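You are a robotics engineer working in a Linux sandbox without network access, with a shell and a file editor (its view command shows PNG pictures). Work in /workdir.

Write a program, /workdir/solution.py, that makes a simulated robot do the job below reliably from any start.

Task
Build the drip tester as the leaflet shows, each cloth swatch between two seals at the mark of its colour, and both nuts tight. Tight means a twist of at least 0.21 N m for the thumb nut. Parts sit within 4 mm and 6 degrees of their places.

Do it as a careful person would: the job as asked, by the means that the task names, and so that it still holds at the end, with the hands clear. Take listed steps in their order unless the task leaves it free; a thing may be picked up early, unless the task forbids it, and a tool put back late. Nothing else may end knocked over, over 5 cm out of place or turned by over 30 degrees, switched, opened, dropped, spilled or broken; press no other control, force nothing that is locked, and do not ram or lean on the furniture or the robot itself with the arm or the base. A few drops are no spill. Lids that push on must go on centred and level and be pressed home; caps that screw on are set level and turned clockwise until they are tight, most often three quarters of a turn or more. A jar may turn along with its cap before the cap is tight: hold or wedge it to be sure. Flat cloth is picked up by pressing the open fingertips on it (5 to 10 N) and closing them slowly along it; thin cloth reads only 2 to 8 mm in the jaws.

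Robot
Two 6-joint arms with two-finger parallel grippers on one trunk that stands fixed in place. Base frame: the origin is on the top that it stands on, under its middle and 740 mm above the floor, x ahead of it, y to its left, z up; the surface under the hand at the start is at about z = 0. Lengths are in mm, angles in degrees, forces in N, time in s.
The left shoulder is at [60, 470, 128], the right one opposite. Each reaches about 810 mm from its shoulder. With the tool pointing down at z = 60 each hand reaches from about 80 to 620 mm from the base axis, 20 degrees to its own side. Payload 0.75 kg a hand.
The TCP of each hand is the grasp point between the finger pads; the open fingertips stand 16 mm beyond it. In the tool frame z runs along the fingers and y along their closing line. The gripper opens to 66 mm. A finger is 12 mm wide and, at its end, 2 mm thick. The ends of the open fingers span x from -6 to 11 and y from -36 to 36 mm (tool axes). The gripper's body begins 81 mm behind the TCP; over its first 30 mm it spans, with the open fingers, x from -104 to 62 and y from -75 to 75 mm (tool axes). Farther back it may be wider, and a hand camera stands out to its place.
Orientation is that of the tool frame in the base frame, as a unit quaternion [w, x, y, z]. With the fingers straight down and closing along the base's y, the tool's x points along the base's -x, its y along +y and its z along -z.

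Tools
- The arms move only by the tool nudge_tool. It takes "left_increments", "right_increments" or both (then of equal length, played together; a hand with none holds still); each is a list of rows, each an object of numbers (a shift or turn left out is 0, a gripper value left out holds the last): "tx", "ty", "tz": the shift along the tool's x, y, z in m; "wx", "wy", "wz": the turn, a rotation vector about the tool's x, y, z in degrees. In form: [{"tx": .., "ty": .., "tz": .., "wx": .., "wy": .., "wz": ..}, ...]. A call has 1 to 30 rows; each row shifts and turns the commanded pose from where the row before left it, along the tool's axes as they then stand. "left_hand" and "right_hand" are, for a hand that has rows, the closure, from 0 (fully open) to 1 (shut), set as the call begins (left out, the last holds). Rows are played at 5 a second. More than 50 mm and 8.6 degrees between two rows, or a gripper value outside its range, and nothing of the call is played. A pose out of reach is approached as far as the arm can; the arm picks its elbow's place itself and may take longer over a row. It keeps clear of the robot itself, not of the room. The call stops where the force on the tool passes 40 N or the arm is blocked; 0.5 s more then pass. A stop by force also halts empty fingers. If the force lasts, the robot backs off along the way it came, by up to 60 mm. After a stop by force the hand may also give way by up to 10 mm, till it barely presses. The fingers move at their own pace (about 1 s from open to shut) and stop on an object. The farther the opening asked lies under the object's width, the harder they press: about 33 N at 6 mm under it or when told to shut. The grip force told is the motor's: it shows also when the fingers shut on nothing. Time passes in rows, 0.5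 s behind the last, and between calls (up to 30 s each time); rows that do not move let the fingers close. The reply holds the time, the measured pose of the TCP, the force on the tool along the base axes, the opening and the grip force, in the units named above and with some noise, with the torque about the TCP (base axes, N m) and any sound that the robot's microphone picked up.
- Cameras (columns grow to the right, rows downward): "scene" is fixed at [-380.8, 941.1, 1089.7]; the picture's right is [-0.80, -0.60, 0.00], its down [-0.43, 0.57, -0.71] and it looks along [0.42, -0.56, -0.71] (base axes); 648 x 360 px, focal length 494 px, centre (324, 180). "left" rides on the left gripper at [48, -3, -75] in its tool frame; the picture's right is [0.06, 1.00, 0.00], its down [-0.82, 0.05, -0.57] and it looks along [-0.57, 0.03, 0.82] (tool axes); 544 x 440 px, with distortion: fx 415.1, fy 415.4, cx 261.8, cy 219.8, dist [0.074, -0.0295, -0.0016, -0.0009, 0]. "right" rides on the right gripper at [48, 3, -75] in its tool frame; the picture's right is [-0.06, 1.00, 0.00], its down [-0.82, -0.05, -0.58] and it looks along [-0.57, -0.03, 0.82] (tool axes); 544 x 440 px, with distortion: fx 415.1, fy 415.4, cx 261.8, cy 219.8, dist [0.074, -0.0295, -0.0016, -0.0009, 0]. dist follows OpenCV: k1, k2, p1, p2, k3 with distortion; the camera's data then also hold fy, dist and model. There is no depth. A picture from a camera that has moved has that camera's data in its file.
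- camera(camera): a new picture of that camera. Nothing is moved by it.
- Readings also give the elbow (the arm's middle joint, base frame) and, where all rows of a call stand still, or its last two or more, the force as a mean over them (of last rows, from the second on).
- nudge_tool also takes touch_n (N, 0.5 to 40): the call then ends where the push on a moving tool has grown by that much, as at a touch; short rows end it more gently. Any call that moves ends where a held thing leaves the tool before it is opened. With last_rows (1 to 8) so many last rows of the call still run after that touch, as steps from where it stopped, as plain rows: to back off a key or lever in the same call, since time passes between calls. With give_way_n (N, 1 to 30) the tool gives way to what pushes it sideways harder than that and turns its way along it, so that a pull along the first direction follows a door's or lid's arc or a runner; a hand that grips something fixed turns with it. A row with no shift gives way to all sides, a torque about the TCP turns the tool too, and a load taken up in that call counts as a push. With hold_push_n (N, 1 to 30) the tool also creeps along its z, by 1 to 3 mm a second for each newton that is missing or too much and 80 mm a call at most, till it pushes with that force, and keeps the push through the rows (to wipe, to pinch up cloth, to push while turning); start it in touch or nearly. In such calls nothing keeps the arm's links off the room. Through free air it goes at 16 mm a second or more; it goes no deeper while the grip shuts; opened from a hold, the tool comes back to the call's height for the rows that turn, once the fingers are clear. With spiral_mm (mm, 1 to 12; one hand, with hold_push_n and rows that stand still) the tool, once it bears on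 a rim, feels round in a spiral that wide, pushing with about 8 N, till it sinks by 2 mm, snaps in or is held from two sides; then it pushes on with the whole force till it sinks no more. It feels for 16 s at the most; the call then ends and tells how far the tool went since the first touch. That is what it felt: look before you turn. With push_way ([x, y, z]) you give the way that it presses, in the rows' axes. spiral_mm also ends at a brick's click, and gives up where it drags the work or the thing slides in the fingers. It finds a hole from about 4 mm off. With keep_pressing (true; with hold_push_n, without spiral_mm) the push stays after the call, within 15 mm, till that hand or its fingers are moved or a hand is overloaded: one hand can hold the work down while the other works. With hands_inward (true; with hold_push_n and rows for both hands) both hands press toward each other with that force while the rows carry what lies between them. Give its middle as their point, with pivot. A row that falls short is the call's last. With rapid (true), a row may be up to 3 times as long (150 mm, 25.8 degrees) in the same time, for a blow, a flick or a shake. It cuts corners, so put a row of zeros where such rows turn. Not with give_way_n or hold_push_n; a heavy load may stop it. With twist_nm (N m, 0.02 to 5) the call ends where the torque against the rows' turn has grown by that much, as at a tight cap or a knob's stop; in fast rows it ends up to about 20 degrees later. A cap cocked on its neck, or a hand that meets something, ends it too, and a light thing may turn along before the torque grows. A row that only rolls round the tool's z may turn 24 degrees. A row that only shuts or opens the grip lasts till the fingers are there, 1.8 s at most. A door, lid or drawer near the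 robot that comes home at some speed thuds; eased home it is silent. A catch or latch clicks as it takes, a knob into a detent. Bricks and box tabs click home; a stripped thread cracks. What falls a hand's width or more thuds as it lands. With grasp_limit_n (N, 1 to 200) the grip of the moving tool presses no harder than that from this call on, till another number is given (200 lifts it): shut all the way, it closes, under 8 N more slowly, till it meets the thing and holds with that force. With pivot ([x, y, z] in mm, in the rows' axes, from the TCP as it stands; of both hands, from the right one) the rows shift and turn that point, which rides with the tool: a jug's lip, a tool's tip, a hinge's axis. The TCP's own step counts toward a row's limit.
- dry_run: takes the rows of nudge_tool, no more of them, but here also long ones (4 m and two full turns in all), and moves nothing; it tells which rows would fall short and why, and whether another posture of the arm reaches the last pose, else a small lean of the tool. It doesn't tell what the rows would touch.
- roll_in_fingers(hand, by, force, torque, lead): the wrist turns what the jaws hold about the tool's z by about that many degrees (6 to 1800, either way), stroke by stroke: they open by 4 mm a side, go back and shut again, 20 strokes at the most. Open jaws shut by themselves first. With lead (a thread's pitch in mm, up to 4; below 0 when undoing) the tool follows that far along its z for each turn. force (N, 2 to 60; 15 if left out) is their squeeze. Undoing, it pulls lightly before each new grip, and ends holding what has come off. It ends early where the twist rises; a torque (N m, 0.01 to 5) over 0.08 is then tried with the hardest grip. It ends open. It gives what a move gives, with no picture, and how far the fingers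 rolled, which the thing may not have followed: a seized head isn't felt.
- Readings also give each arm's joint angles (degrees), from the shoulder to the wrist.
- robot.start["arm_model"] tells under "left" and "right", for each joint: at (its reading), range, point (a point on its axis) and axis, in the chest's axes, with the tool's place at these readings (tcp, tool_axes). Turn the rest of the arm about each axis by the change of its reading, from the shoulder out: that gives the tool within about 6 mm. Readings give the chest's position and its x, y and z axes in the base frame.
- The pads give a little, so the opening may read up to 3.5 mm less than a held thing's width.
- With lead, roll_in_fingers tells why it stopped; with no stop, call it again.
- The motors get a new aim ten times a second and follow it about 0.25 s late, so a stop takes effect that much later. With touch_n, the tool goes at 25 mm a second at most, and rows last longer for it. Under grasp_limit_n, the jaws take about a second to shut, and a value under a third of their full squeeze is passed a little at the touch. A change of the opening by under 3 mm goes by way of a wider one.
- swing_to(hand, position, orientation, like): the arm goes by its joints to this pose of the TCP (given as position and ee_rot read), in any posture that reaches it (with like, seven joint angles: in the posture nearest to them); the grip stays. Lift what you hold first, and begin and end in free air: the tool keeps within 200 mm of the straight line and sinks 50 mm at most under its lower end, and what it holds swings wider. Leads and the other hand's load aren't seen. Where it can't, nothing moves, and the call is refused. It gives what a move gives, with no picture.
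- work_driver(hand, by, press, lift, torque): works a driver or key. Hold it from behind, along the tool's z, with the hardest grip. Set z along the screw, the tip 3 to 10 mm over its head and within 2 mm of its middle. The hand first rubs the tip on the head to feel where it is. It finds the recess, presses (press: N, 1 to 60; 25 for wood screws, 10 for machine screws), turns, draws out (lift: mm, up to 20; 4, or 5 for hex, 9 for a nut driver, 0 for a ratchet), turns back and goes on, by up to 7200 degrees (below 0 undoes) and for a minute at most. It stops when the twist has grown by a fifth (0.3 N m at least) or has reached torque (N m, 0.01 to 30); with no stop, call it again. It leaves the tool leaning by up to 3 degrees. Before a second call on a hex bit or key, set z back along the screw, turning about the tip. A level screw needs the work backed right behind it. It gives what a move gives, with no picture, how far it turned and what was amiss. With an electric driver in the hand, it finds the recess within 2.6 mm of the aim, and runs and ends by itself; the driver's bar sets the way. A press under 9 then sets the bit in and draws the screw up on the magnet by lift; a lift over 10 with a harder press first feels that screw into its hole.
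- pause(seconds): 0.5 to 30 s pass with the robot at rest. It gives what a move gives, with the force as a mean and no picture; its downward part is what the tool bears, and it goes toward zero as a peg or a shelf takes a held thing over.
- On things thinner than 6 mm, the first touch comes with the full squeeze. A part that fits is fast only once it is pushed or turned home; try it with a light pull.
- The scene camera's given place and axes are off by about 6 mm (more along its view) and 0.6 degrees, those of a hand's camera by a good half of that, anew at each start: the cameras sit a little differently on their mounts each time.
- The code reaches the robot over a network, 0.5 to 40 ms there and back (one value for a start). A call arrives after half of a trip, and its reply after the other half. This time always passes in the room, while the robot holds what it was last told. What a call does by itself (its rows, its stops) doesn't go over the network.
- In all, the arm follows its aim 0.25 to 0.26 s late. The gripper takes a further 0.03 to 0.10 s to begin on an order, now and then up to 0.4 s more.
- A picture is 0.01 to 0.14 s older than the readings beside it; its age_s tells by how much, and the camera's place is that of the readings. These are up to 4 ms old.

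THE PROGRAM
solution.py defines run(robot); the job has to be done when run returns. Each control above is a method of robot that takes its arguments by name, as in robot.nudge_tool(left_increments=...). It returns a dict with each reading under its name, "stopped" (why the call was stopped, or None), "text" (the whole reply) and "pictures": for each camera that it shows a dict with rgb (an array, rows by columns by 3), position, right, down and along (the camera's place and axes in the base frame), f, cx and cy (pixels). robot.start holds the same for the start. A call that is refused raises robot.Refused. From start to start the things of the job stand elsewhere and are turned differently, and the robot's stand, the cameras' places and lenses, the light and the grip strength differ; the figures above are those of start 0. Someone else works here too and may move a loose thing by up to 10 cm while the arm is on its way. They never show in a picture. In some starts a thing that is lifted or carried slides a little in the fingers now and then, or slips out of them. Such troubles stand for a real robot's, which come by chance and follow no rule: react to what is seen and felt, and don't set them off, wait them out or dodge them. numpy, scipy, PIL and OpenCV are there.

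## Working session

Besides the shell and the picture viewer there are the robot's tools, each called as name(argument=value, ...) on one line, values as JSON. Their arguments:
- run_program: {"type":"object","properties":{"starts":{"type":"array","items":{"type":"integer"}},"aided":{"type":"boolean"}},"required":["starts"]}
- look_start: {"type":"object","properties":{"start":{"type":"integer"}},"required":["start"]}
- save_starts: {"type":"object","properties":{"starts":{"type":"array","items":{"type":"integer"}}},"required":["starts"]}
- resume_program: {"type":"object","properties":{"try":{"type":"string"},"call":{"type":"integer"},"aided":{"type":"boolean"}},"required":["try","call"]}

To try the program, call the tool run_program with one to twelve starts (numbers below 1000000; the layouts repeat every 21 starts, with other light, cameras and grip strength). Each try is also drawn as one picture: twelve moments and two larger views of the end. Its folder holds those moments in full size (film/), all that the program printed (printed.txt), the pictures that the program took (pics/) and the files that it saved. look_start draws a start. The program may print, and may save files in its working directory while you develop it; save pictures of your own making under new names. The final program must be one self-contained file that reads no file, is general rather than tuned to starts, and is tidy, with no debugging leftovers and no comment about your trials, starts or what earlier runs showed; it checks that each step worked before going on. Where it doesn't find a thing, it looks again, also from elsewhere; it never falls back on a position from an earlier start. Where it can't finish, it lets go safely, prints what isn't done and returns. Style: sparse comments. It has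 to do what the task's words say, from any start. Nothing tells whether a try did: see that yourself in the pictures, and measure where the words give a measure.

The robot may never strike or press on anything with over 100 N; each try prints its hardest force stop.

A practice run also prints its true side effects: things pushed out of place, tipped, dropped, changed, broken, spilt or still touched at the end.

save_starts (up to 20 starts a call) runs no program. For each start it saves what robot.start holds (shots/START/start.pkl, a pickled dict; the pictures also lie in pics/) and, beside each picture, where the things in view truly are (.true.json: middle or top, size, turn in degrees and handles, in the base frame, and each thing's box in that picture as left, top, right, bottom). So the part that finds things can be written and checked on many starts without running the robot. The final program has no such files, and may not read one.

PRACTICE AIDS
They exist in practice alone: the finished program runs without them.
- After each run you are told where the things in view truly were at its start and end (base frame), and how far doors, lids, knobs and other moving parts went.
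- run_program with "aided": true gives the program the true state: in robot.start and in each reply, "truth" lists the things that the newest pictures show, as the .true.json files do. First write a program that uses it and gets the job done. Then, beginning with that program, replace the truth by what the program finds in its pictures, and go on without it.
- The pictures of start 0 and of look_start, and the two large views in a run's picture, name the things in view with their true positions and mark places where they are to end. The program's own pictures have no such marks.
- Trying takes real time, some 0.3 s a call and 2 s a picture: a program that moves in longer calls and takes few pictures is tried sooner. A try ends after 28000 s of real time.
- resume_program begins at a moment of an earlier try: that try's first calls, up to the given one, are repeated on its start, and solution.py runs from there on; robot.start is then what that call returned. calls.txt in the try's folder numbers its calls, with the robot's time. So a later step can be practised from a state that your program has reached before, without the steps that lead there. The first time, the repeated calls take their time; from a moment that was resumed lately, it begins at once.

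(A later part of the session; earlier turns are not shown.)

```bash
cd /workdir; cat src/a_geom.py src/b_shapes.py src/c_parts.py
```

```text
"""Builds the drip tester with two arms, guided by the hand cameras.

Lengths are in mm and angles in degrees; poses are 4x4 matrices in the base frame.
"""
import collections
import contextlib
import copy
import functools
import itertools

import cv2
import numpy as np
from numpy.linalg import inv, norm
from scipy.linalg import block_diag
from scipy.spatial import ConvexHull
from scipy.spatial.transform import Rotation

# ---------------------------------------------------------------- geometry

DEG = np.pi / 180
UP = np.array([0.0, 0.0, 1.0])


def rot_x(angle):
    c, s = np.cos(angle * DEG), np.sin(angle * DEG)
    return np.array([[1, 0, 0], [0, c, -s], [0, s, c]])


def rot_y(angle):
    c, s = np.cos(angle * DEG), np.sin(angle * DEG)
    return np.array([[c, 0, s], [0, 1, 0], [-s, 0, c]])


def rot_z(angle):
    c, s = np.cos(angle * DEG), np.sin(angle * DEG)
    return np.array([[c, -s, 0], [s, c, 0], [0, 0, 1]])


def frame(position=(0, 0, 0), rotation=np.eye(3)):
    pose = np.eye(4)
    pose[:3, :3], pose[:3, 3] = rotation, position
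    return pose


def shifted(pose, by):
    return frame(pose[:3, 3] + by, pose[:3, :3])


def apply(pose, points):
    return np.asarray(points) @ pose[:3, :3].T + pose[:3, 3]


def rotvec(rotation):
    return Rotation.from_matrix(rotation).as_rotvec(degrees=True)


def from_rotvec(vector):
    return Rotation.from_rotvec(vector, degrees=True).as_matrix()


def heading(vector):
    return np.arctan2(vector[1], vector[0]) / DEG


def wrap(angle):
    return (angle + 180) % 360 - 180


def angle_between(a, b):
    return np.arctan2(norm(np.cross(a, b)), np.dot(a, b)) / DEG


def tipping(pose):
    return angle_between(pose[:3, 2], UP)


def stepped(pose, step):
    """The pose shifted along and turned about its own axes."""
    return pose @ frame(step[:3], from_rotvec(step[3:]))


def step_between(a, b):
    relative = inv(a) @ b
    return np.r_[relative[:3, 3], rotvec(relative[:3, :3])]


def sphere(points):
    centre = (points.min(0) + points.max(0)) / 2
    return centre, norm(points - centre, axis=1).max()


def hull(points):
    return np.unique(ConvexHull(points).equations.round(6), axis=0)


def outside(planes, points):
    """How far each point lies outside a convex body, at the least."""
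    return (planes[:, :3] @ points.T + planes[:, 3:]).max(0)


def twists(pose):
    """Columns: the motion (about the origin) that each entry of a step gives."""
    axes = pose[:3, :3]
    return np.block([[axes, np.cross(pose[:3, 3], axes.T).T * DEG], [np.zeros((3, 3)), axes * DEG]])


# -------------------------------------------------------------- kinematics

SIDE = {"left": -1, "right": 1}
SHOULDER = {"left": np.array([60.0, 470, 128]), "right": np.array([60.0, -470, 128])}
UPPER_ARM, FOREARM, HAND = np.array([60.0, 0, 300]), 300.0, 199.7
JOINT_MIN = np.array([-175.0, -104, 2, -175, -105, -175])
JOINT_MAX = np.array([175.0, 70, 178, 175, 126, 175])
DOWN = np.diag([-1.0, 1, -1])


def chain(hand, q):
    """The tool's pose, the joints' axes and a point on each axis."""
    s = SIDE[hand]
    waist = rot_z(s * q[0])
    upper = waist @ rot_y(q[1])
    fore = upper @ rot_y(q[2])
    rolled = fore @ rot_z(s * q[3])
    tool = rolled @ rot_y(q[4]) @ rot_z(s * q[5])
    shoulder = SHOULDER[hand]
    elbow = shoulder + upper @ UPPER_ARM
    wrist = elbow + FOREARM * fore[:, 2]
    axes = np.array([s * UP, waist[:, 1], waist[:, 1], s * fore[:, 2], rolled[:, 1], s * tool[:, 2]])
    return frame(wrist + HAND * tool[:, 2], tool), axes, np.array([shoulder, shoulder, elbow, wrist, wrist, wrist])


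def forward(hand, q):
    return chain(hand, q)[0]


def joint_twists(hand, q):
    _, axes, points = chain(hand, q)
    return np.vstack([np.cross(points, axes).T, axes.T]) * DEG


def gravity(hand, q):
    """The torque (N m) of the arm's own weight on each joint."""
    tool, axes, points = chain(hand, q)
    masses = np.array([(points[1] + points[2]) / 2, (points[2] + points[3]) / 2, apply(tool, [-10, 0, -110])])
    return np.array([axis @ np.cross(masses[first:] - point, -0.0085 * UP).sum(0)
                     for axis, point, first in zip(axes, points, (0, 0, 1, 2, 2, 2))])


def inverse(hand, pose):
    """Joint angles with the elbow up, or None where the pose is out of reach."""
    wrist = pose[:3, 3] - HAND * pose[:3, 2] - SHOULDER[hand]
    upper, reach = norm(UPPER_ARM), norm(wrist)
    if not 60 < reach < upper + FOREARM - 1:
        return None
    crank = np.arctan2(UPPER_ARM[0], UPPER_ARM[2]) / DEG
    waist = heading(wrist)
    shoulder = (np.arccos(wrist[2] / reach)
                - np.arccos((upper**2 + reach**2 - FOREARM**2) / (2 * upper * reach))) / DEG - crank
    elbow = 180 + crank - np.arccos((upper**2 + FOREARM**2 - reach**2) / (2 * upper * FOREARM)) / DEG
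    w = (rot_z(waist) @ rot_y(shoulder + elbow)).T @ pose[:3, :3]
    s = SIDE[hand]
    q = np.array([s * waist, shoulder, elbow, s * heading(w[:, 2]),
                  np.arccos(np.clip(w[2, 2], -1, 1)) / DEG, s * heading([-w[2, 0], w[2, 1]])])
    return q if np.all(q > JOINT_MIN) and np.all(q < JOINT_MAX) else None


def tool_pose(position, yaw, tilt=0):
    """The fingers point down, tilted toward the heading `yaw`; the camera rides behind."""
    return frame(position, rot_z(yaw) @ rot_y(-tilt) @ DOWN)


# ------------------------------------------------------------------ shapes

(TABLE, WHITE, BLACK, GREY, TEAL, ORANGE, BLUE, YELLOW, BRASS, GLASS, WOOD, STEEL,
 MIRROR, BORE, VAGUE, BACKDROP) = range(16)


def line(a, b, spacing):
    """Points along a line, and its direction."""
    a, b = np.asarray(a, float), np.asarray(b, float)
    count = max(1, round(norm(b - a) / spacing))
    return a + np.outer((np.arange(count) + 0.5) / count, b - a), np.tile((b - a) / norm(b - a), (count, 1))


def circle(x, y, radius, z, arc=0.0):
    t = np.linspace(0, 2 * np.pi, 16 + 4 * int(radius / 3), endpoint=False) + 0.01
    t = t[np.abs(np.cos(t)) >= arc]
    return np.c_[x + radius * np.cos(t), y + radius * np.sin(t), z + 0 * t], np.c_[-np.sin(t), np.cos(t), 0 * t]


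class Shape:
    """Surfaces to cast rays at, samples of their edges, and a cloud of points to keep clear of.

    A glossy shape shows its own colour, `gloss`, on the faces that look up, and mirrors the table on the others.
    """

    def __init__(self, gloss=None):
        self.cones, self.discs, self.prisms, self.gloss = np.zeros((0, 8)), np.zeros((0, 7)), [], gloss
        self.points, self.tangents = np.zeros((0, 3)), np.zeros((0, 3))
        self.cloud, self.centre, self.radius = np.zeros((0, 3)), np.zeros(3), 0.0

    def add_edge(self, points, tangents):
        self.points = np.vstack([self.points, points])
        self.tangents = np.vstack([self.tangents, tangents])
        self.add_cloud(points)

    def add_cloud(self, points):
        cloud = np.vstack([self.cloud, points])
        self.cloud = cloud[np.unique((cloud / 3).round(), axis=0, return_index=True)[1]]
        self.centre, self.radius = sphere(cloud)

    def lathe(self, profile, x=0.0, y=0.0, arc=0.0):
        """Rows of the profile: radius, height, material of the face up to the next row.

        With `arc`, only the sectors where |cos| of the azimuth exceeds it are there.
        """
        for (r0, z0, material), (r1, z1, _) in zip(profile, profile[1:]):
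            if z0 == z1:
                self.discs = np.vstack([self.discs, [x, y, min(r0, r1), max(r0, r1), z0, arc, material]])
            else:
                self.cones = np.vstack([self.cones, [x, y, r0, z0, (r1 - r0) / (z1 - z0), z1, arc, material]])
                for radius, z in np.linspace((r0, z0), (r1, z1), int(abs(z1 - z0) / 12) + 2)[1:-1]:
                    self.add_cloud(circle(x, y, radius, z, arc)[0])
        for radius, z in dict.fromkeys(row[:2] for row in profile if row[0] > 0):
            self.add_edge(*circle(x, y, radius, z, arc))
        return self

    def prism(self, lower, upper, material, holes=(), spacing=4.0, side=None):
        """The convex body between two loops; holes (x, y, radius) go through along z."""
        height = upper[0][2] - lower[0][2]
        for loop in (lower, upper) if height > 1 else (upper,):
            for a, b in zip(loop, np.roll(loop, 1, 0)):
                self.add_edge(*line(a, b, spacing))
        for loop in np.linspace(lower, upper, int(height / 20) + 2)[1:-1]:
            self.add_cloud(np.vstack([line(a, b, 20)[0] for a, b in zip(loop, np.roll(loop, 1, 0))]))
        if height > 20:
            for a, b in zip(lower, upper):
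                self.add_edge(*line(a, b, spacing))
        self.prisms.append((hull(np.vstack([lower, upper])), holes, material if side is None else side))
        if side is not None:
            self.prisms.append((hull(np.vstack([upper, upper + 0.02 * UP])), holes, material))
        for x, y, radius in holes:
            self.lathe([(radius, upper[0][2], material), (radius, lower[0][2], material)], x, y)
        return self

    def slab(self, size, z0, z1, material, corner=0.0, holes=(), x=0.0, y=0.0, side=None):
        t = np.arange(3) * 45 if corner else np.zeros(1)
        loop = np.array([(rot_z(90 * k) @ [corner * np.cos(a * DEG), corner * np.sin(a * DEG), 0])
                         + [x + sx * (size[0] / 2 - corner), y + sy * (size[1] / 2 - corner), 0]
                         for k, (sx, sy) in enumerate([(1, 1), (-1, 1), (-1, -1), (1, -1)]) for a in t])
        return self.prism(loop + z0 * UP, loop + z1 * UP, material, holes, side=side)

    def edges(self, eye):
        """The fixed edge samples and those of the round faces' outlines as seen from `eye`."""
        points, tangents = [self.points], [self.tangents]
        for x, y, r0, z0, slope, z1, arc, _ in self.cones:
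            cosine = (r0 + slope * (eye[2] - z0)) / (np.hypot(eye[0] - x, eye[1] - y) + 1e-9)
            if abs(cosine) < 1 and not arc and abs(z1 - z0) > 3:
                count = int(abs(z1 - z0) / 4) + 1
                rise = (np.arange(count) + 0.5) / count * (z1 - z0)
                for sign in (-1, 1):
                    t = np.arctan2(eye[1] - y, eye[0] - x) + sign * np.arccos(cosine)
                    way = np.array([slope * np.cos(t), slope * np.sin(t), 1])
                    points.append([x + r0 * np.cos(t), y + r0 * np.sin(t), z0] + np.outer(rise, way))
                    tangents.append(np.tile(way / norm(way), (count, 1)))
        return np.vstack(points), np.vstack(tangents)

    def cast(self, eye, rays):
        """Range and material of what each ray meets first."""
        dx, dy, dz = (rays[:, k:k + 1] for k in range(3))
        ranges, materials = [], []
        with np.errstate(all="ignore"):
            if len(self.cones):
                x, y, r0, z0, slope, z1, arc, material = self.cones.T
                ox, oy, level = eye[0] - x, eye[1] - y, r0 + slope * (eye[2] - z0)
                a = dx**2 + dy**2 - (slope * dz)**2
                b = ox * dx + oy * dy - level * slope * dz
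                root = np.sqrt(b**2 - a * (ox**2 + oy**2 - level**2))
                for t in ((-b - root) / a, (-b + root) / a):
                    z = eye[2] + t * dz
                    hit = (t > 0) & ((z - z0) * (z - z1) <= 0) & (np.abs(ox + t * dx) >= arc * r0)
                    ranges.append(np.where(hit, t, np.inf))
                    materials.append(material)
            if len(self.discs):
                x, y, r0, r1, z, arc, material = self.discs.T
                t = (z - eye[2]) / dz
                px = eye[0] - x + t * dx
                r = np.hypot(px, eye[1] - y + t * dy)
                ranges.append(np.where((t > 0) & (r >= r0) & (r <= r1) & (np.abs(px) >= arc * r), t, np.inf))
                materials.append(material)
            for planes, holes, material in self.prisms:
                rate = rays @ planes[:, :3].T + 1e-12
                t = -(planes[:, :3] @ eye + planes[:, 3]) / rate
                enter = np.where(rate < 0, t, -np.inf).max(1)
                hit = (enter > 0) & (enter < np.where(rate > 0, t, np.inf).min(1))
                for x, y, radius in holes:
                    hit &= np.hypot(eye[0] - x + enter * rays[:, 0], eye[1] - y + enter * rays[:, 1]) > radius
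                ranges.append(np.where(hit, enter, np.inf)[:, None])
                materials.append([material])
        ranges = np.hstack(ranges)
        first = ranges.argmin(1)
        return ranges[np.arange(len(rays)), first], np.concatenate(materials).astype(int)[first]


def pipe(outer, inner, z0, z1, material):
    return [(r, z, material) for r, z in [(inner, z0), (outer, z0), (outer, z1), (inner, z1), (inner, z0)]]


def solid(material, *profile):
    return [(r, z, material) for r, z in profile]


def cast(scene, eye, rays):
    """Range, material and index of what each ray meets first among the (shape, pose) pairs."""
    ranges, materials, owners = np.full(len(rays), np.inf), np.full(len(rays), BACKDROP), np.full(len(rays), -1)
    for index, (shape, pose) in enumerate(scene):
        local_eye, local_rays = (eye - pose[:3, 3]) @ pose[:3, :3], rays @ pose[:3, :3]
        centre = shape.centre - local_eye
        near = np.flatnonzero(centre @ centre - np.maximum(local_rays @ centre, 0)**2 < (shape.radius + 3)**2)
        if len(near):
            found, material = shape.cast(local_eye, local_rays[near])
            if shape.gloss and abs(pose[2, 2]) < 0.6:
                material = np.select([material == MIRROR, material == shape.gloss], [shape.gloss, MIRROR], material)
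            first = found < ranges[near]
            ranges[near[first]], materials[near[first]], owners[near[first]] = found[first], material[first], index
    return ranges, materials, owners


def convex(corners, material):
    """A body that hides what is behind it but has no edges to fit."""
    shape = Shape()
    shape.add_cloud(corners)
    shape.prisms.append((hull(corners), (), material))
    return shape

# ------------------------------------------------------------------- parts

ENDS = (-1, 1)
OPEN = 65.9
ROD, STATION, FLOOR, ROD_TOP = 106.6, 40.0, 13.4, 127.0


def base_shape():
    shape = Shape().slab((260, 116), 0, FLOOR, GREY, 2, side=MIRROR)
    shape.slab((241.6, 20.5), FLOOR, FLOOR + 0.1, WHITE, y=-44.2)
    for end, colour in zip(ENDS, (BLUE, ORANGE)):
        shape.slab((42.4, 14.4), FLOOR, FLOOR + 0.2, colour, 2, x=end * 48.3, y=-44.3)
        shape.lathe(solid(MIRROR, (4, FLOOR), (4, ROD_TOP - 1), (3, ROD_TOP), (0, ROD_TOP)), end * ROD)
        shape.lathe(pipe(23.6, 22.1, FLOOR, FLOOR + 2.6, GREY), end * STATION)
    return shape


def pair(x, radius):
    return [(end * x, 0, radius) for end in ENDS]


def white_shape():
    shape = Shape().slab((248, 56), 0, 10, WHITE, 4, pair(STATION, 13.3) + pair(ROD, 5.7), side=MIRROR)
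    for end in ENDS:
        shape.lathe(pipe(9.4, 5.7, 10, 34, WHITE), end * ROD)
        shape.lathe(pipe(27, 22.7, 10, 29.7, WHITE), end * STATION, arc=0.7)
    return shape


def teal_shape():
    shape = Shape().slab((248, 56), 0, 10, TEAL, 4, pair(STATION, 11.7) + pair(ROD, 5.6))
    for end in ENDS:
        shape.lathe(pipe(20, 16.3, 10, 28, TEAL), end * STATION)
    return shape


def yoke_shape():
    shape = Shape().slab((122, 42), 10.7, 17, GREY, 4, pair(STATION, 7.9))
    for end in ENDS:
        shape.lathe(pipe(19.3, 16, 0, 10.7, GREY), end * STATION)
    return shape


def hoop_shape(colour):
    return Shape().lathe(solid(colour, (0, 4), (18, 4), (18, 0), (22, 0), (22, 8), (18, 8), (18, 4)))


def leaflet_shape():
    foot = np.array([[-210, 0, 0], [210, 0, 0], [210, 175, 0], [-210, 175, 0]])
    sheet = foot * [1, 0.02, 0]
    return Shape().prism(foot, foot + UP, WHITE, spacing=8).prism(sheet, sheet + [0, 142, 260], WHITE, spacing=8)


class Kind:
    """What is known of a sort of thing.

    The fingers close over `width` at the height `grip`, tilted by one of `tilts` (best first) when it is
    built in. `rests` are the angles by which it may lie tipped over.
    """

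    def __init__(self, name, shape, colour, count=1, width=0, grip=0, tilts=(), rests=()):
        self.name, self.shape, self.colour, self.count = name, shape, colour, count
        self.width, self.grip, self.tilts, self.rests = width, grip, tilts, rests
        self.round, self.opening = not shape.prisms, min(width + 12, OPEN)
        self.low, self.high = shape.points.min(0), shape.points.max(0)
        self.height = self.high[2]
        self.planes = hull(shape.points)

    def middle(self, tipped):
        """The height of what shows most of its colour when it lies on the table."""
        share = 1 if self.colour == STEEL and not tipped else 0.55
        return apply(self.resting(tipped), share * self.height * UP)[2]

    def resting(self, tipped):
        """Its pose when it lies on the table, centred over the origin."""
        turned = frame(rotation=rot_y(tipped))
        return shifted(turned, -apply(turned, self.height / 2 * UP) * [1, 1, 0]
                       - apply(turned, self.shape.points)[:, 2].min() * UP)


BASE = Kind("base", base_shape(), GREY)
LEAFLET = Kind("leaflet", leaflet_shape(), WHITE)
BLOCK = Kind("wooden block", Shape().slab((122, 40), 0, 26, WOOD, 4, pair(STATION, 7.9)), WOOD)
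LOWER = Kind("white plate", white_shape(), WHITE, 1, 56, 6, (10, 0, 20, 30, 40))
UPPER = Kind("teal plate", teal_shape(), TEAL, 1, 56, 6, (10, 0, 20, 30, 40))
YOKE = Kind("yoke", yoke_shape(), GREY, 1, 42, 14, (20, 10, 30, 0, 40, 50))
FUNNEL = Kind("funnel", Shape().lathe(solid(YELLOW, (3, 0), (5.5, 0), (5.5, 13.5), (11.4, 13.5), (11.4, 21.5), (26, 48),
                                            (26, 56), (23, 56), (23, 48), (4, 17.5), (3, 0))),
              YELLOW, 2, 52, 52, (20, 30, 10, 40, 50), (68, 180))
TUBE = Kind("tube", Shape().lathe(pipe(15, 12.5, 0, 120, GLASS)), GLASS, 2, 30, 92, (0, 10, 20, -10, -20, 30, 40), (90,))
CUP = Kind("cup", Shape(WHITE).lathe([(0, 0, WHITE), (20, 0, MIRROR)] + solid(WHITE, (20, 36), (17, 36), (17, 3), (0, 3))),
           WHITE, 2, 40, 26, (10, 0, 20, 30, -10, 40, -20), (90, 180))
SEAL = Kind("seal", Shape().lathe(pipe(22, 13.5, 0, 8, BLACK)), BLACK, 4, 44, 6, (10, 0, 20, -10, 30))
BLUE_HOOP = Kind("blue hoop", hoop_shape(BLUE), BLUE, 1, 44, 6, (10, 0, 20, -10, 30))
ORANGE_HOOP = Kind("orange hoop", hoop_shape(ORANGE), ORANGE, 1, 44, 6, (10, 0, 20, -10, 30))
NUT = Kind("nut", Shape().lathe(solid(BRASS, (4.7, 0), (8.6, 0), (8.6, 4.5), (15, 4.5), (15, 15.5), (4.7, 15.5), (4.7, 0))),
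           BRASS, 2, 30, 9, (0,), (90, 180))
SLEEVE = Kind("sleeve", Shape(STEEL).lathe([(5, 0, STEEL), (10, 0, MIRROR), (10, 50, STEEL), (5, 50, BORE), (5, 0, BORE)]),
              STEEL, 2, 20, 36, (10, 0, 20, 30, -10, 40), (90,))
REVERSIBLE = (SLEEVE, TUBE)
# One end of these has edges that the other lacks; so large a share of them must show for it to be that end.
TWO_FACED = {CUP: 0.27, NUT: 0.7}
KINDS = (BASE, YOKE, LOWER, UPPER, LEAFLET, BLOCK, FUNNEL, TUBE, CUP, SEAL, BLUE_HOOP, ORANGE_HOOP, NUT, SLEEVE)

# --------------------------------------------------------- the robot's body

ARM_FOOT = Shape().lathe(solid(VAGUE, (105, 0), (105, 15), (75, 15), (65, 100), (50, 180), (0, 180)))
POLE = Shape().lathe(solid(VAGUE, (50, 0), (50, 20), (22, 40), (22, 600), (0, 600)))
FIXTURES = [(ARM_FOOT, frame(shoulder * [1, 1, 0])) for shoulder in SHOULDER.values()] + [(POLE, frame())]
FINGER_OUTLINE = np.array([[17, 19.8, -25], [8.88, 1.67, 16], [8.88, 0.07, 16], [-1.08, 0, 16], [-15.8, 4.07, -25]])
FINGER_ROOT = [[22, 30.7, -50], [-24.6, 6.5, -50], [24, 5, -50], [-20, 70, -50], [15, 70, -50]]
FINGERS = {side: convex(np.vstack([FINGER_OUTLINE[1:4], FINGER_ROOT]) * [1, side, 1], VAGUE) for side in ENDS}
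MOUNT = {hand: frame([48, 3 * s, -74.5], rot_z(3.45 * s) @ rot_y(-35.1) @ rot_z(90)) for hand, s in SIDE.items()}
```

```bash
cd /workdir; cat src/d_vision.py
```

```text
# ---------------------------------------------------------------- pictures

# For each material, the least and the most of log(red/green), log(blue/green) and log(brightness),
# with the table's colour as the unit.
TONES = np.array([
    [[-0.03, -0.08, -1.2], [0.04, 0.04, 0.4]],  # TABLE
    [[-0.14, 0.08, -0.5], [-0.04, 0.26, 0.8]],  # WHITE
    [[-0.20, -0.03, -4.0], [0.04, 0.30, -0.88]],  # BLACK
    [[-0.15, 0.17, -1.0], [-0.08, 0.27, -0.22]],  # GREY
    [[-3.00, 0.00, -2.5], [-0.45, 0.40, 0.3]],  # TEAL
    [[0.38, -2.00, -2.0], [2.00, 0.10, 0.5]],  # ORANGE
    [[-1.00, 0.60, -2.0], [0.20, 3.00, 0.3]],  # BLUE
    [[0.00, -4.00, -2.2], [0.40, -0.45, 0.4]],  # YELLOW
    [[-0.08, -4.00, -2.5], [0.50, -0.25, 0.6]],  # BRASS
    [[-0.40, 0.08, -1.1], [-0.15, 0.36, 0.3]],  # GLASS
    [[0.11, -0.45, -1.2], [0.35, -0.08, 0.3]],  # WOOD
    [[-0.16, 0.08, -0.8], [-0.04, 0.30, 0.8]],  # STEEL
    [[-0.16, -0.08, -1.5], [0.06, 0.28, 0.8]],  # MIRROR
    [[-0.25, -0.20, -4.0], [0.20, 0.35, -0.35]],  # BORE
    [[-9.00, -9.00, -9.0], [9.00, 9.00, 9.0]],  # VAGUE
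    [[-9.00, -9.00, -9.0], [9.00, 9.00, 9.0]],  # BACKDROP
], np.float32)
TONE_BLUR = np.array([0.04, 0.05, 0.25], np.float32)
ALIKE = np.all((TONES.mean(1)[:, None] > TONES[:, 0]) & (TONES.mean(1)[:, None] < TONES[:, 1]), axis=2)
DISTINCT = ~(ALIKE | ALIKE.T)
DISTINCT[BACKDROP, BLACK:GLASS] = DISTINCT[BLACK:GLASS, BACKDROP] = True
BORDER = 12


def tones(colours, table):
    red, green, blue = np.moveaxis(np.log(colours * (200 / table).astype(np.float32) + 10), -1, 0)
    return red - green, blue - green, (red + green + blue) / 3 - np.float32(np.log(210))


def table_colour(colours, guess):
    """The colour of those pixels that share the guess's hue, if there are enough of them."""
    red, blue, bright = tones(colours, guess)
    table = (np.abs(red) < 0.04) & (np.abs(blue) < 0.06) & (bright > -0.8)
    return np.median(colours[table], axis=0) if table.mean() > 0.05 else guess


class View:
    """A hand's picture, freed of distortion, with the readings that go with it."""

    def __init__(self, picture, arm):
        self.arm, self.q, self.width = arm, arm.q, arm.width
        self.lens = np.array([[picture["f"], 0, picture["cx"]], [0, picture["fy"], picture["cy"]], [0, 0, 1]])
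        self.size = np.array(picture["rgb"].shape[1::-1])
        maps = cv2.initUndistortRectifyMap(self.lens, np.array(picture["dist"]), None, self.lens,
                                           tuple(self.size.tolist()), cv2.CV_32FC1)
        rgb = cv2.remap(np.ascontiguousarray(picture["rgb"]), *maps, cv2.INTER_CUBIC, borderMode=cv2.BORDER_REPLICATE)
        self.image = cv2.GaussianBlur(rgb.astype(np.float32), (0, 0), 0.7)
        self.suits = None

    def grade(self, table):
        """Works out how well each pixel suits each material, from 0 to 255."""
        channels = tones(self.image, table)
        self.suits = np.empty((len(TONES), *self.image.shape[:2]), np.uint8)
        for material, (low, high) in enumerate(TONES):
            off = [np.maximum(a - c, c - b) / blur for c, a, b, blur in zip(channels, low, high, TONE_BLUR)]
            self.suits[material] = 255 * np.clip(1 - np.maximum(np.maximum(off[0], off[1]), off[2]), 0, 1)

    def suit(self, materials, pixels):
        u, v = (np.clip(pixels[..., k] + 0.5, 0, self.size[k] - 1).astype(int) for k in (0, 1))
        return self.suits[materials, v, u] / np.float32(255)

    def shows(self, pixels):
        return np.all((pixels > BORDER) & (pixels < self.size - BORDER), axis=-1)

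    def project(self, camera, points):
        local = (points - camera[:3, 3]) @ camera[:3, :3]
        return (local @ self.lens.T)[..., :2] / np.maximum(local[..., 2:], 1)

    def trace(self, camera, points, tangents):
        """The pixels of edge samples and the edges' normals there."""
        pixels = self.project(camera, points)
        along = self.project(camera, points + 0.1 * tangents) - pixels
        return pixels, np.c_[along[:, 1], -along[:, 0]] / (norm(along, axis=1)[:, None] + 1e-12)

    def rays(self, camera, pixels):
        rays = np.c_[pixels, np.ones(len(pixels))] @ inv(self.lens).T @ camera[:3, :3].T
        return rays / norm(rays, axis=1)[:, None]

    def dropped(self, pixels, height):
        """Where the pixels' rays meet a level plane."""
        camera = self.arm.camera
        rays = self.rays(camera, pixels)
        return camera[:3, 3] + rays * ((camera[2, 3] - height) / np.maximum(-rays[:, 2:], 0.05))

    def rates(self, camera, points, normals):
        """How far a twist moves each point's pixel along its normal."""
        local = (points - camera[:3, 3]) @ camera[:3, :3]
        depth = np.maximum(local[:, 2:], 1)
        across = normals * np.diag(self.lens)[:2] / depth
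        shift = np.c_[across, -(across * local[:, :2] / depth).sum(1)] @ camera[:3, :3].T
        return np.c_[shift, np.cross(points, shift)]

    def search(self, pixels, normals, sides, radius):
        """The offset of the likeliest edge along each normal, and how far it is to be trusted."""
        offsets = np.arange(-np.ceil(radius) - 4.5, np.ceil(radius) + 4.6, 0.5)
        spots = (pixels[:, None] + offsets[:, None] * normals[:, None]).astype(np.float32)
        colours = cv2.remap(self.image, spots[..., 0], spots[..., 1], cv2.INTER_CUBIC, borderMode=cv2.BORDER_REPLICATE)
        slope = norm(colours[:, 9:-7] - colours[:, 7:-9], axis=2)
        before, middle, after = slope[:, :-2], slope[:, 1:-1], slope[:, 2:]
        first, second = (0.1 + 0.9 * self.suit(sides[:, [k]], spots) for k in (0, 1))
        beside = first[:, 4:-14] * second[:, 14:-4]
        trust = (np.clip((middle - 2.5) / 7, 0, 1) * ((middle >= before) & (middle > after))
                 * np.maximum(first[:, 4:-14], first[:, :-18]) * np.maximum(second[:, 14:-4], second[:, 18:]))
        offsets = offsets[9:-9]
        merit = trust * np.sqrt((beside + 0.2) * np.minimum(middle, 50)) * np.exp(-(offsets / radius)**2)
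        best = np.arange(len(pixels)), merit.argmax(1)
        bend = np.minimum(before[best] - 2 * middle[best] + after[best], -1e-6)
        return offsets[best[1]] + np.clip(0.25 * (before[best] - after[best]) / bend, -0.5, 0.5), trust[best]


def visible_edges(view, camera, scene, everywhere=False):
    """Points, tangents and the materials to either side of the edges that the scene's first shape shows."""
    shape, pose = scene[0]
    points, tangents = shape.edges(apply(inv(pose), camera[:3, 3]))
    places = apply(pose, points)
    pixels, normals = view.trace(camera, places, tangents @ pose[:3, :3].T)
    keep = np.flatnonzero(((places - camera[:3, 3]) @ camera[:3, 2] > 30) & (view.shows(pixels) | everywhere))
    keep = keep[np.linspace(0, len(keep) - 1, min(len(keep), 500)).astype(int)]
    beside = np.vstack([pixels[keep] + offset * normals[keep] for offset in (-2, -0.15, 0.15, 2)])
    ranges, materials, owners = (a.reshape(4, -1) for a in cast(scene, camera[:3, 3], view.rays(camera, beside)))
    beyond = ranges[1:3] - norm(places[keep] - camera[:3, 3], axis=1)
    seen = (beyond.max(0) > -1.5) & np.any((owners[1:3] == 0) & (beyond > -12) & (beyond < 3), axis=0)
    seen &= (materials[0] == materials[1]) & (materials[2] == materials[3]) & np.all(materials != VAGUE, axis=0)
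    return points[keep[seen]], tangents[keep[seen]], materials[1:3, seen].T


# ------------------------------------------------------------------ belief

class Belief:
    """A Kalman filter over the arms' errors and the poses of the things."""

    def __init__(self):
        self.x, self.cov = np.zeros(0), np.zeros((0, 0))

    def add(self, sigmas):
        self.x = np.r_[self.x, np.zeros(len(sigmas))]
        self.cov = block_diag(self.cov, np.diag(np.square(sigmas)))
        return slice(len(self.x) - len(sigmas), len(self.x))

    def loosen(self, slot, sigmas, keep=1.0):
        self.x[slot] *= keep
        self.cov[slot] *= keep
        self.cov[:, slot] *= keep
        self.cov[slot, slot] += np.diag(np.square(sigmas))


class Thing:
    """A thing on the table, in a hand or on the base: `parent` is None, the arm or the base."""

    def __init__(self, belief, kind):
        self.belief, self.kind, self.slot = belief, kind, belief.add(np.zeros(6))
        self.parent, self.anchor, self.offset = None, frame(), frame()
        self.lost, self.askew, self.agreement, self.credit, self.conviction = False, False, 0.0, 0.0, np.inf

    def put(self, parent, anchor, offset, sigmas):
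        """The sigmas tell how far it may be shifted along and turned about the anchor's axes."""
        self.parent, self.anchor, self.offset = parent, anchor, offset
        self.belief.loosen(self.slot, sigmas, keep=0)

    def set_loose(self, lost):
        """Leaves it where it is believed to be, but no longer as part of a hand or the base."""
        pose = self.pose
        anchor = frame(pose[:3, 3] * [1, 1, not lost])
        self.put(None, anchor, frame() if lost else inv(anchor) @ pose, [2, 2, 2, 3, 3, 3])
        self.lost, self.askew = lost, True

    @property
    def both_ways(self):
        """Its offset as it is, and turned end for end."""
        return self.offset, self.offset @ frame(self.kind.height * UP, rot_y(180))

    @property
    def root(self):
        return self.parent.root if isinstance(self.parent, Thing) else self

    @property
    def hinge(self):
        own = stepped(self.anchor, self.belief.x[self.slot])
        return self.parent.pose @ own if self.parent else own

    @property
    def pose(self):
        return self.hinge @ self.offset

    def motion(self):
        """Columns: the twist that each entry of the belief gives it."""
        motion = self.parent.motion() if self.parent else np.zeros((6, len(self.belief.x)))
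        motion[:, self.slot] += twists(self.hinge)
        return motion


class Hand:
    """Where a hand and its camera truly are, given the readings of the joints."""

    SLACK = np.array([0.7, 0.7, 0.7, 0.2, 0.2, 0.2])

    def __init__(self, belief, name):
        self.belief, self.name = belief, name
        self.joints = belief.add([1.5, 1, 1, 2.2, 1.6, 2.2, 0.15, 0.3, 0.5, 0.5])
        self.flange = belief.add([0.7, 0.7, 0.7, 0.3, 0.3, 0.3])
        self.slack = belief.add(self.SLACK)
        self.mount = belief.add([2.5, 2.5, 4.5, 0.25, 0.25, 0.25])
        self.q, self.last_seen, self.width, self.table, self.held = np.zeros(6), np.zeros(6), OPEN, None, None

    def bends(self, q):
        """How the joints' zero errors and their give under the arm's weight add to the readings."""
        return np.c_[np.eye(6), np.diag(gravity(self.name, q))[:, 1:5]]

    def pose_at(self, q):
        x = self.belief.x
        return stepped(forward(self.name, q + self.bends(q) @ x[self.joints]), x[self.flange] + x[self.slack])

    def joints_for(self, pose):
        """The readings at which the tool truly has this pose, or None."""
        x = self.belief.x
        q = inverse(self.name, pose @ inv(stepped(frame(), x[self.flange] + x[self.slack])))
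        return None if q is None else q - self.bends(q - x[self.joints][:6]) @ x[self.joints]

    @property
    def pose(self):
        return self.pose_at(self.q)

    @property
    def camera(self):
        return self.pose @ stepped(MOUNT[self.name], self.belief.x[self.mount])

    def motion(self):
        motion, bends = np.zeros((6, len(self.belief.x))), self.bends(self.q)
        motion[:, self.joints] = joint_twists(self.name, self.q + bends @ self.belief.x[self.joints]) @ bends
        motion[:, self.flange] = motion[:, self.slack] = twists(self.pose)
        return motion

    def camera_motion(self):
        motion = self.motion()
        motion[:, self.mount] = twists(self.camera)
        return motion

    def fingers(self):
        pose = self.pose
        return [(shape, pose @ frame([0, side * self.width / 2, 0])) for side, shape in FINGERS.items()]

    def age(self):
        """What the model of the arm misses stays much the same only over short moves."""
        keep = 0.98 * np.exp(-norm(self.q - self.last_seen) / 40)
        self.belief.loosen(self.slack, self.SLACK * np.sqrt(1 - keep**2), keep)
        self.last_seen = self.q


class Fit:
    """Moves the belief till a thing's edges lie on those in a picture."""

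    def __init__(self, view, thing, alone=False):
        self.view, self.thing, self.belief = view, thing, thing.belief
        self.prior = self.belief.x.copy()
        self.link = thing.motion() - view.arm.camera_motion() * (not alone)
        self.gain = self.belief.cov @ self.link.T
        self.spread = self.link @ self.gain
        self.information, self.pull = np.zeros((6, 6)), np.zeros(6)
        self.agreement = self.count = self.met = self.tried = 0
        self.unsettled = self.spread

    def placed(self, edges):
        camera, pose = self.view.arm.camera, self.thing.pose
        points = apply(pose, edges[0])
        return (camera, points, *self.view.trace(camera, points, edges[1] @ pose[:3, :3].T))

    def slide(self, edges):
        """Tries all likely shifts in the picture, takes the best and gives its score."""
        keep = np.flatnonzero(DISTINCT[tuple(edges[2].T)])
        if len(keep) < 6:
            return 0.0
        edges = [a[keep[::len(keep) // 90 + 1]] for a in edges]
        view, sides = self.view, edges[2]
        camera, points, pixels, normals = self.placed(edges)
        middle = points[np.argsort(norm(pixels - view.size / 2, axis=1))[:len(points) // 2]].mean(0)
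        rates = view.rates(camera, np.array([middle, middle]), np.eye(2))
        scatter = rates @ self.spread @ rates.T + 0.01 * np.eye(2)
        ways = self.gain @ rates.T @ inv(scatter)
        self.unsettled = self.spread - self.link @ ways @ rates @ self.spread
        variances, axes = np.linalg.eigh(scatter)
        sigmas = np.minimum(np.sqrt(variances), 120)
        step = max(1.5, np.sqrt(sigmas.prod() / 80))
        grid = np.array(list(itertools.product(*(np.arange(-n, n + 1) * step for n in (3.5 * sigmas / step).round()))))
        oddness = norm(grid / np.maximum(sigmas, step / 2), axis=1)
        shifts, oddness = grid[oddness < 3.6] @ axes.T, oddness[oddness < 3.6]
        moves = np.array([twist[:3] + np.cross(twist[3:], points) for twist in (self.link @ ways).T])
        spots = view.project(camera, points + np.tensordot(shifts, moves, 1))
        reach = max(3, step) * normals
        match = view.suit(sides[:, 0], spots - reach) * view.suit(sides[:, 1], spots + reach)
        scores = np.where(view.shows(spots), match, 0.2).mean(1) * (1 - 0.01 * oddness**2)
        self.belief.x = self.prior + ways @ shifts[scores.argmax()]
        return scores.max()

    def settle(self, edges):
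        if len(edges[0]) < 6:
            self.agreement = self.count = self.met = self.tried = 0
            return
        view, sides = self.view, edges[2]
        telling = DISTINCT[tuple(sides.T)]
        camera, points, pixels, normals = self.placed(edges)
        noise = np.hypot(0.5, 0.25 * view.lens[0, 0] / norm(points - camera[:3, 3], axis=1))
        rates = view.rates(camera, points, normals)
        doubt = np.sqrt(np.abs((rates @ self.unsettled * rates).sum(1)).max())
        least = 2.2 * np.median(noise) + 0.7
        for radius in np.geomspace(np.clip(2.5 * doubt, least + 1.5, 16), least, 5):
            offsets, trust = view.search(pixels, normals, sides, radius)
            weights = (trust * np.where(telling, 1, 0.4 * min(1, 4 / radius)**2) * view.shows(pixels)
                       / (1 + (2 * offsets / radius)**2)**2 / noise**2 * min(0.5, 40 / len(points)))
            self.information = rates.T @ (rates * weights[:, None])
            pull = rates.T @ (weights * offsets) + self.information @ self.link @ (self.belief.x - self.prior)
            self.pull = np.linalg.solve(np.eye(6) + self.information @ self.spread, pull)
            self.belief.x = self.prior + self.gain @ self.pull
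            camera, points, pixels, normals = self.placed(edges)
            rates = view.rates(camera, points, normals)
        offsets, trust = view.search(pixels, normals, sides, least)
        met = (trust > 0.25) & (np.abs(offsets) < 0.8 * least)
        self.count, self.met, self.tried = telling.sum(), met.sum(), len(met)
        self.agreement = np.sum(telling & met) / max(self.count, 1)
        self.unsettled = np.linalg.solve(np.eye(6) + self.spread @ self.information, self.spread)

    def evidence(self):
        """Edges that were found count for the fit, the others against it."""
        return self.met - TWO_FACED.get(self.thing.kind, 0.5) * self.tried

    def surprise(self):
        """How many sigmas the fit lies from what was believed."""
        return np.sqrt(abs(self.pull @ self.spread @ self.pull))

    def vagueness(self):
        """How well the fit tells where the thing is, seen from the camera."""
        rates = np.c_[np.eye(3), np.cross(self.thing.pose[:3, 3], np.eye(3))]
        return np.sqrt(np.linalg.eigvalsh(rates @ self.unsettled @ rates.T).max())

    def accept(self):
        learnt = np.linalg.solve(np.eye(6) + self.information @ self.spread, self.information)
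        cov = self.belief.cov - self.gain @ learnt @ self.gain.T
        self.belief.cov = (cov + cov.T) / 2
        self.thing.agreement, self.thing.lost = self.agreement, False

    def reject(self):
        self.belief.x = self.prior.copy()
```

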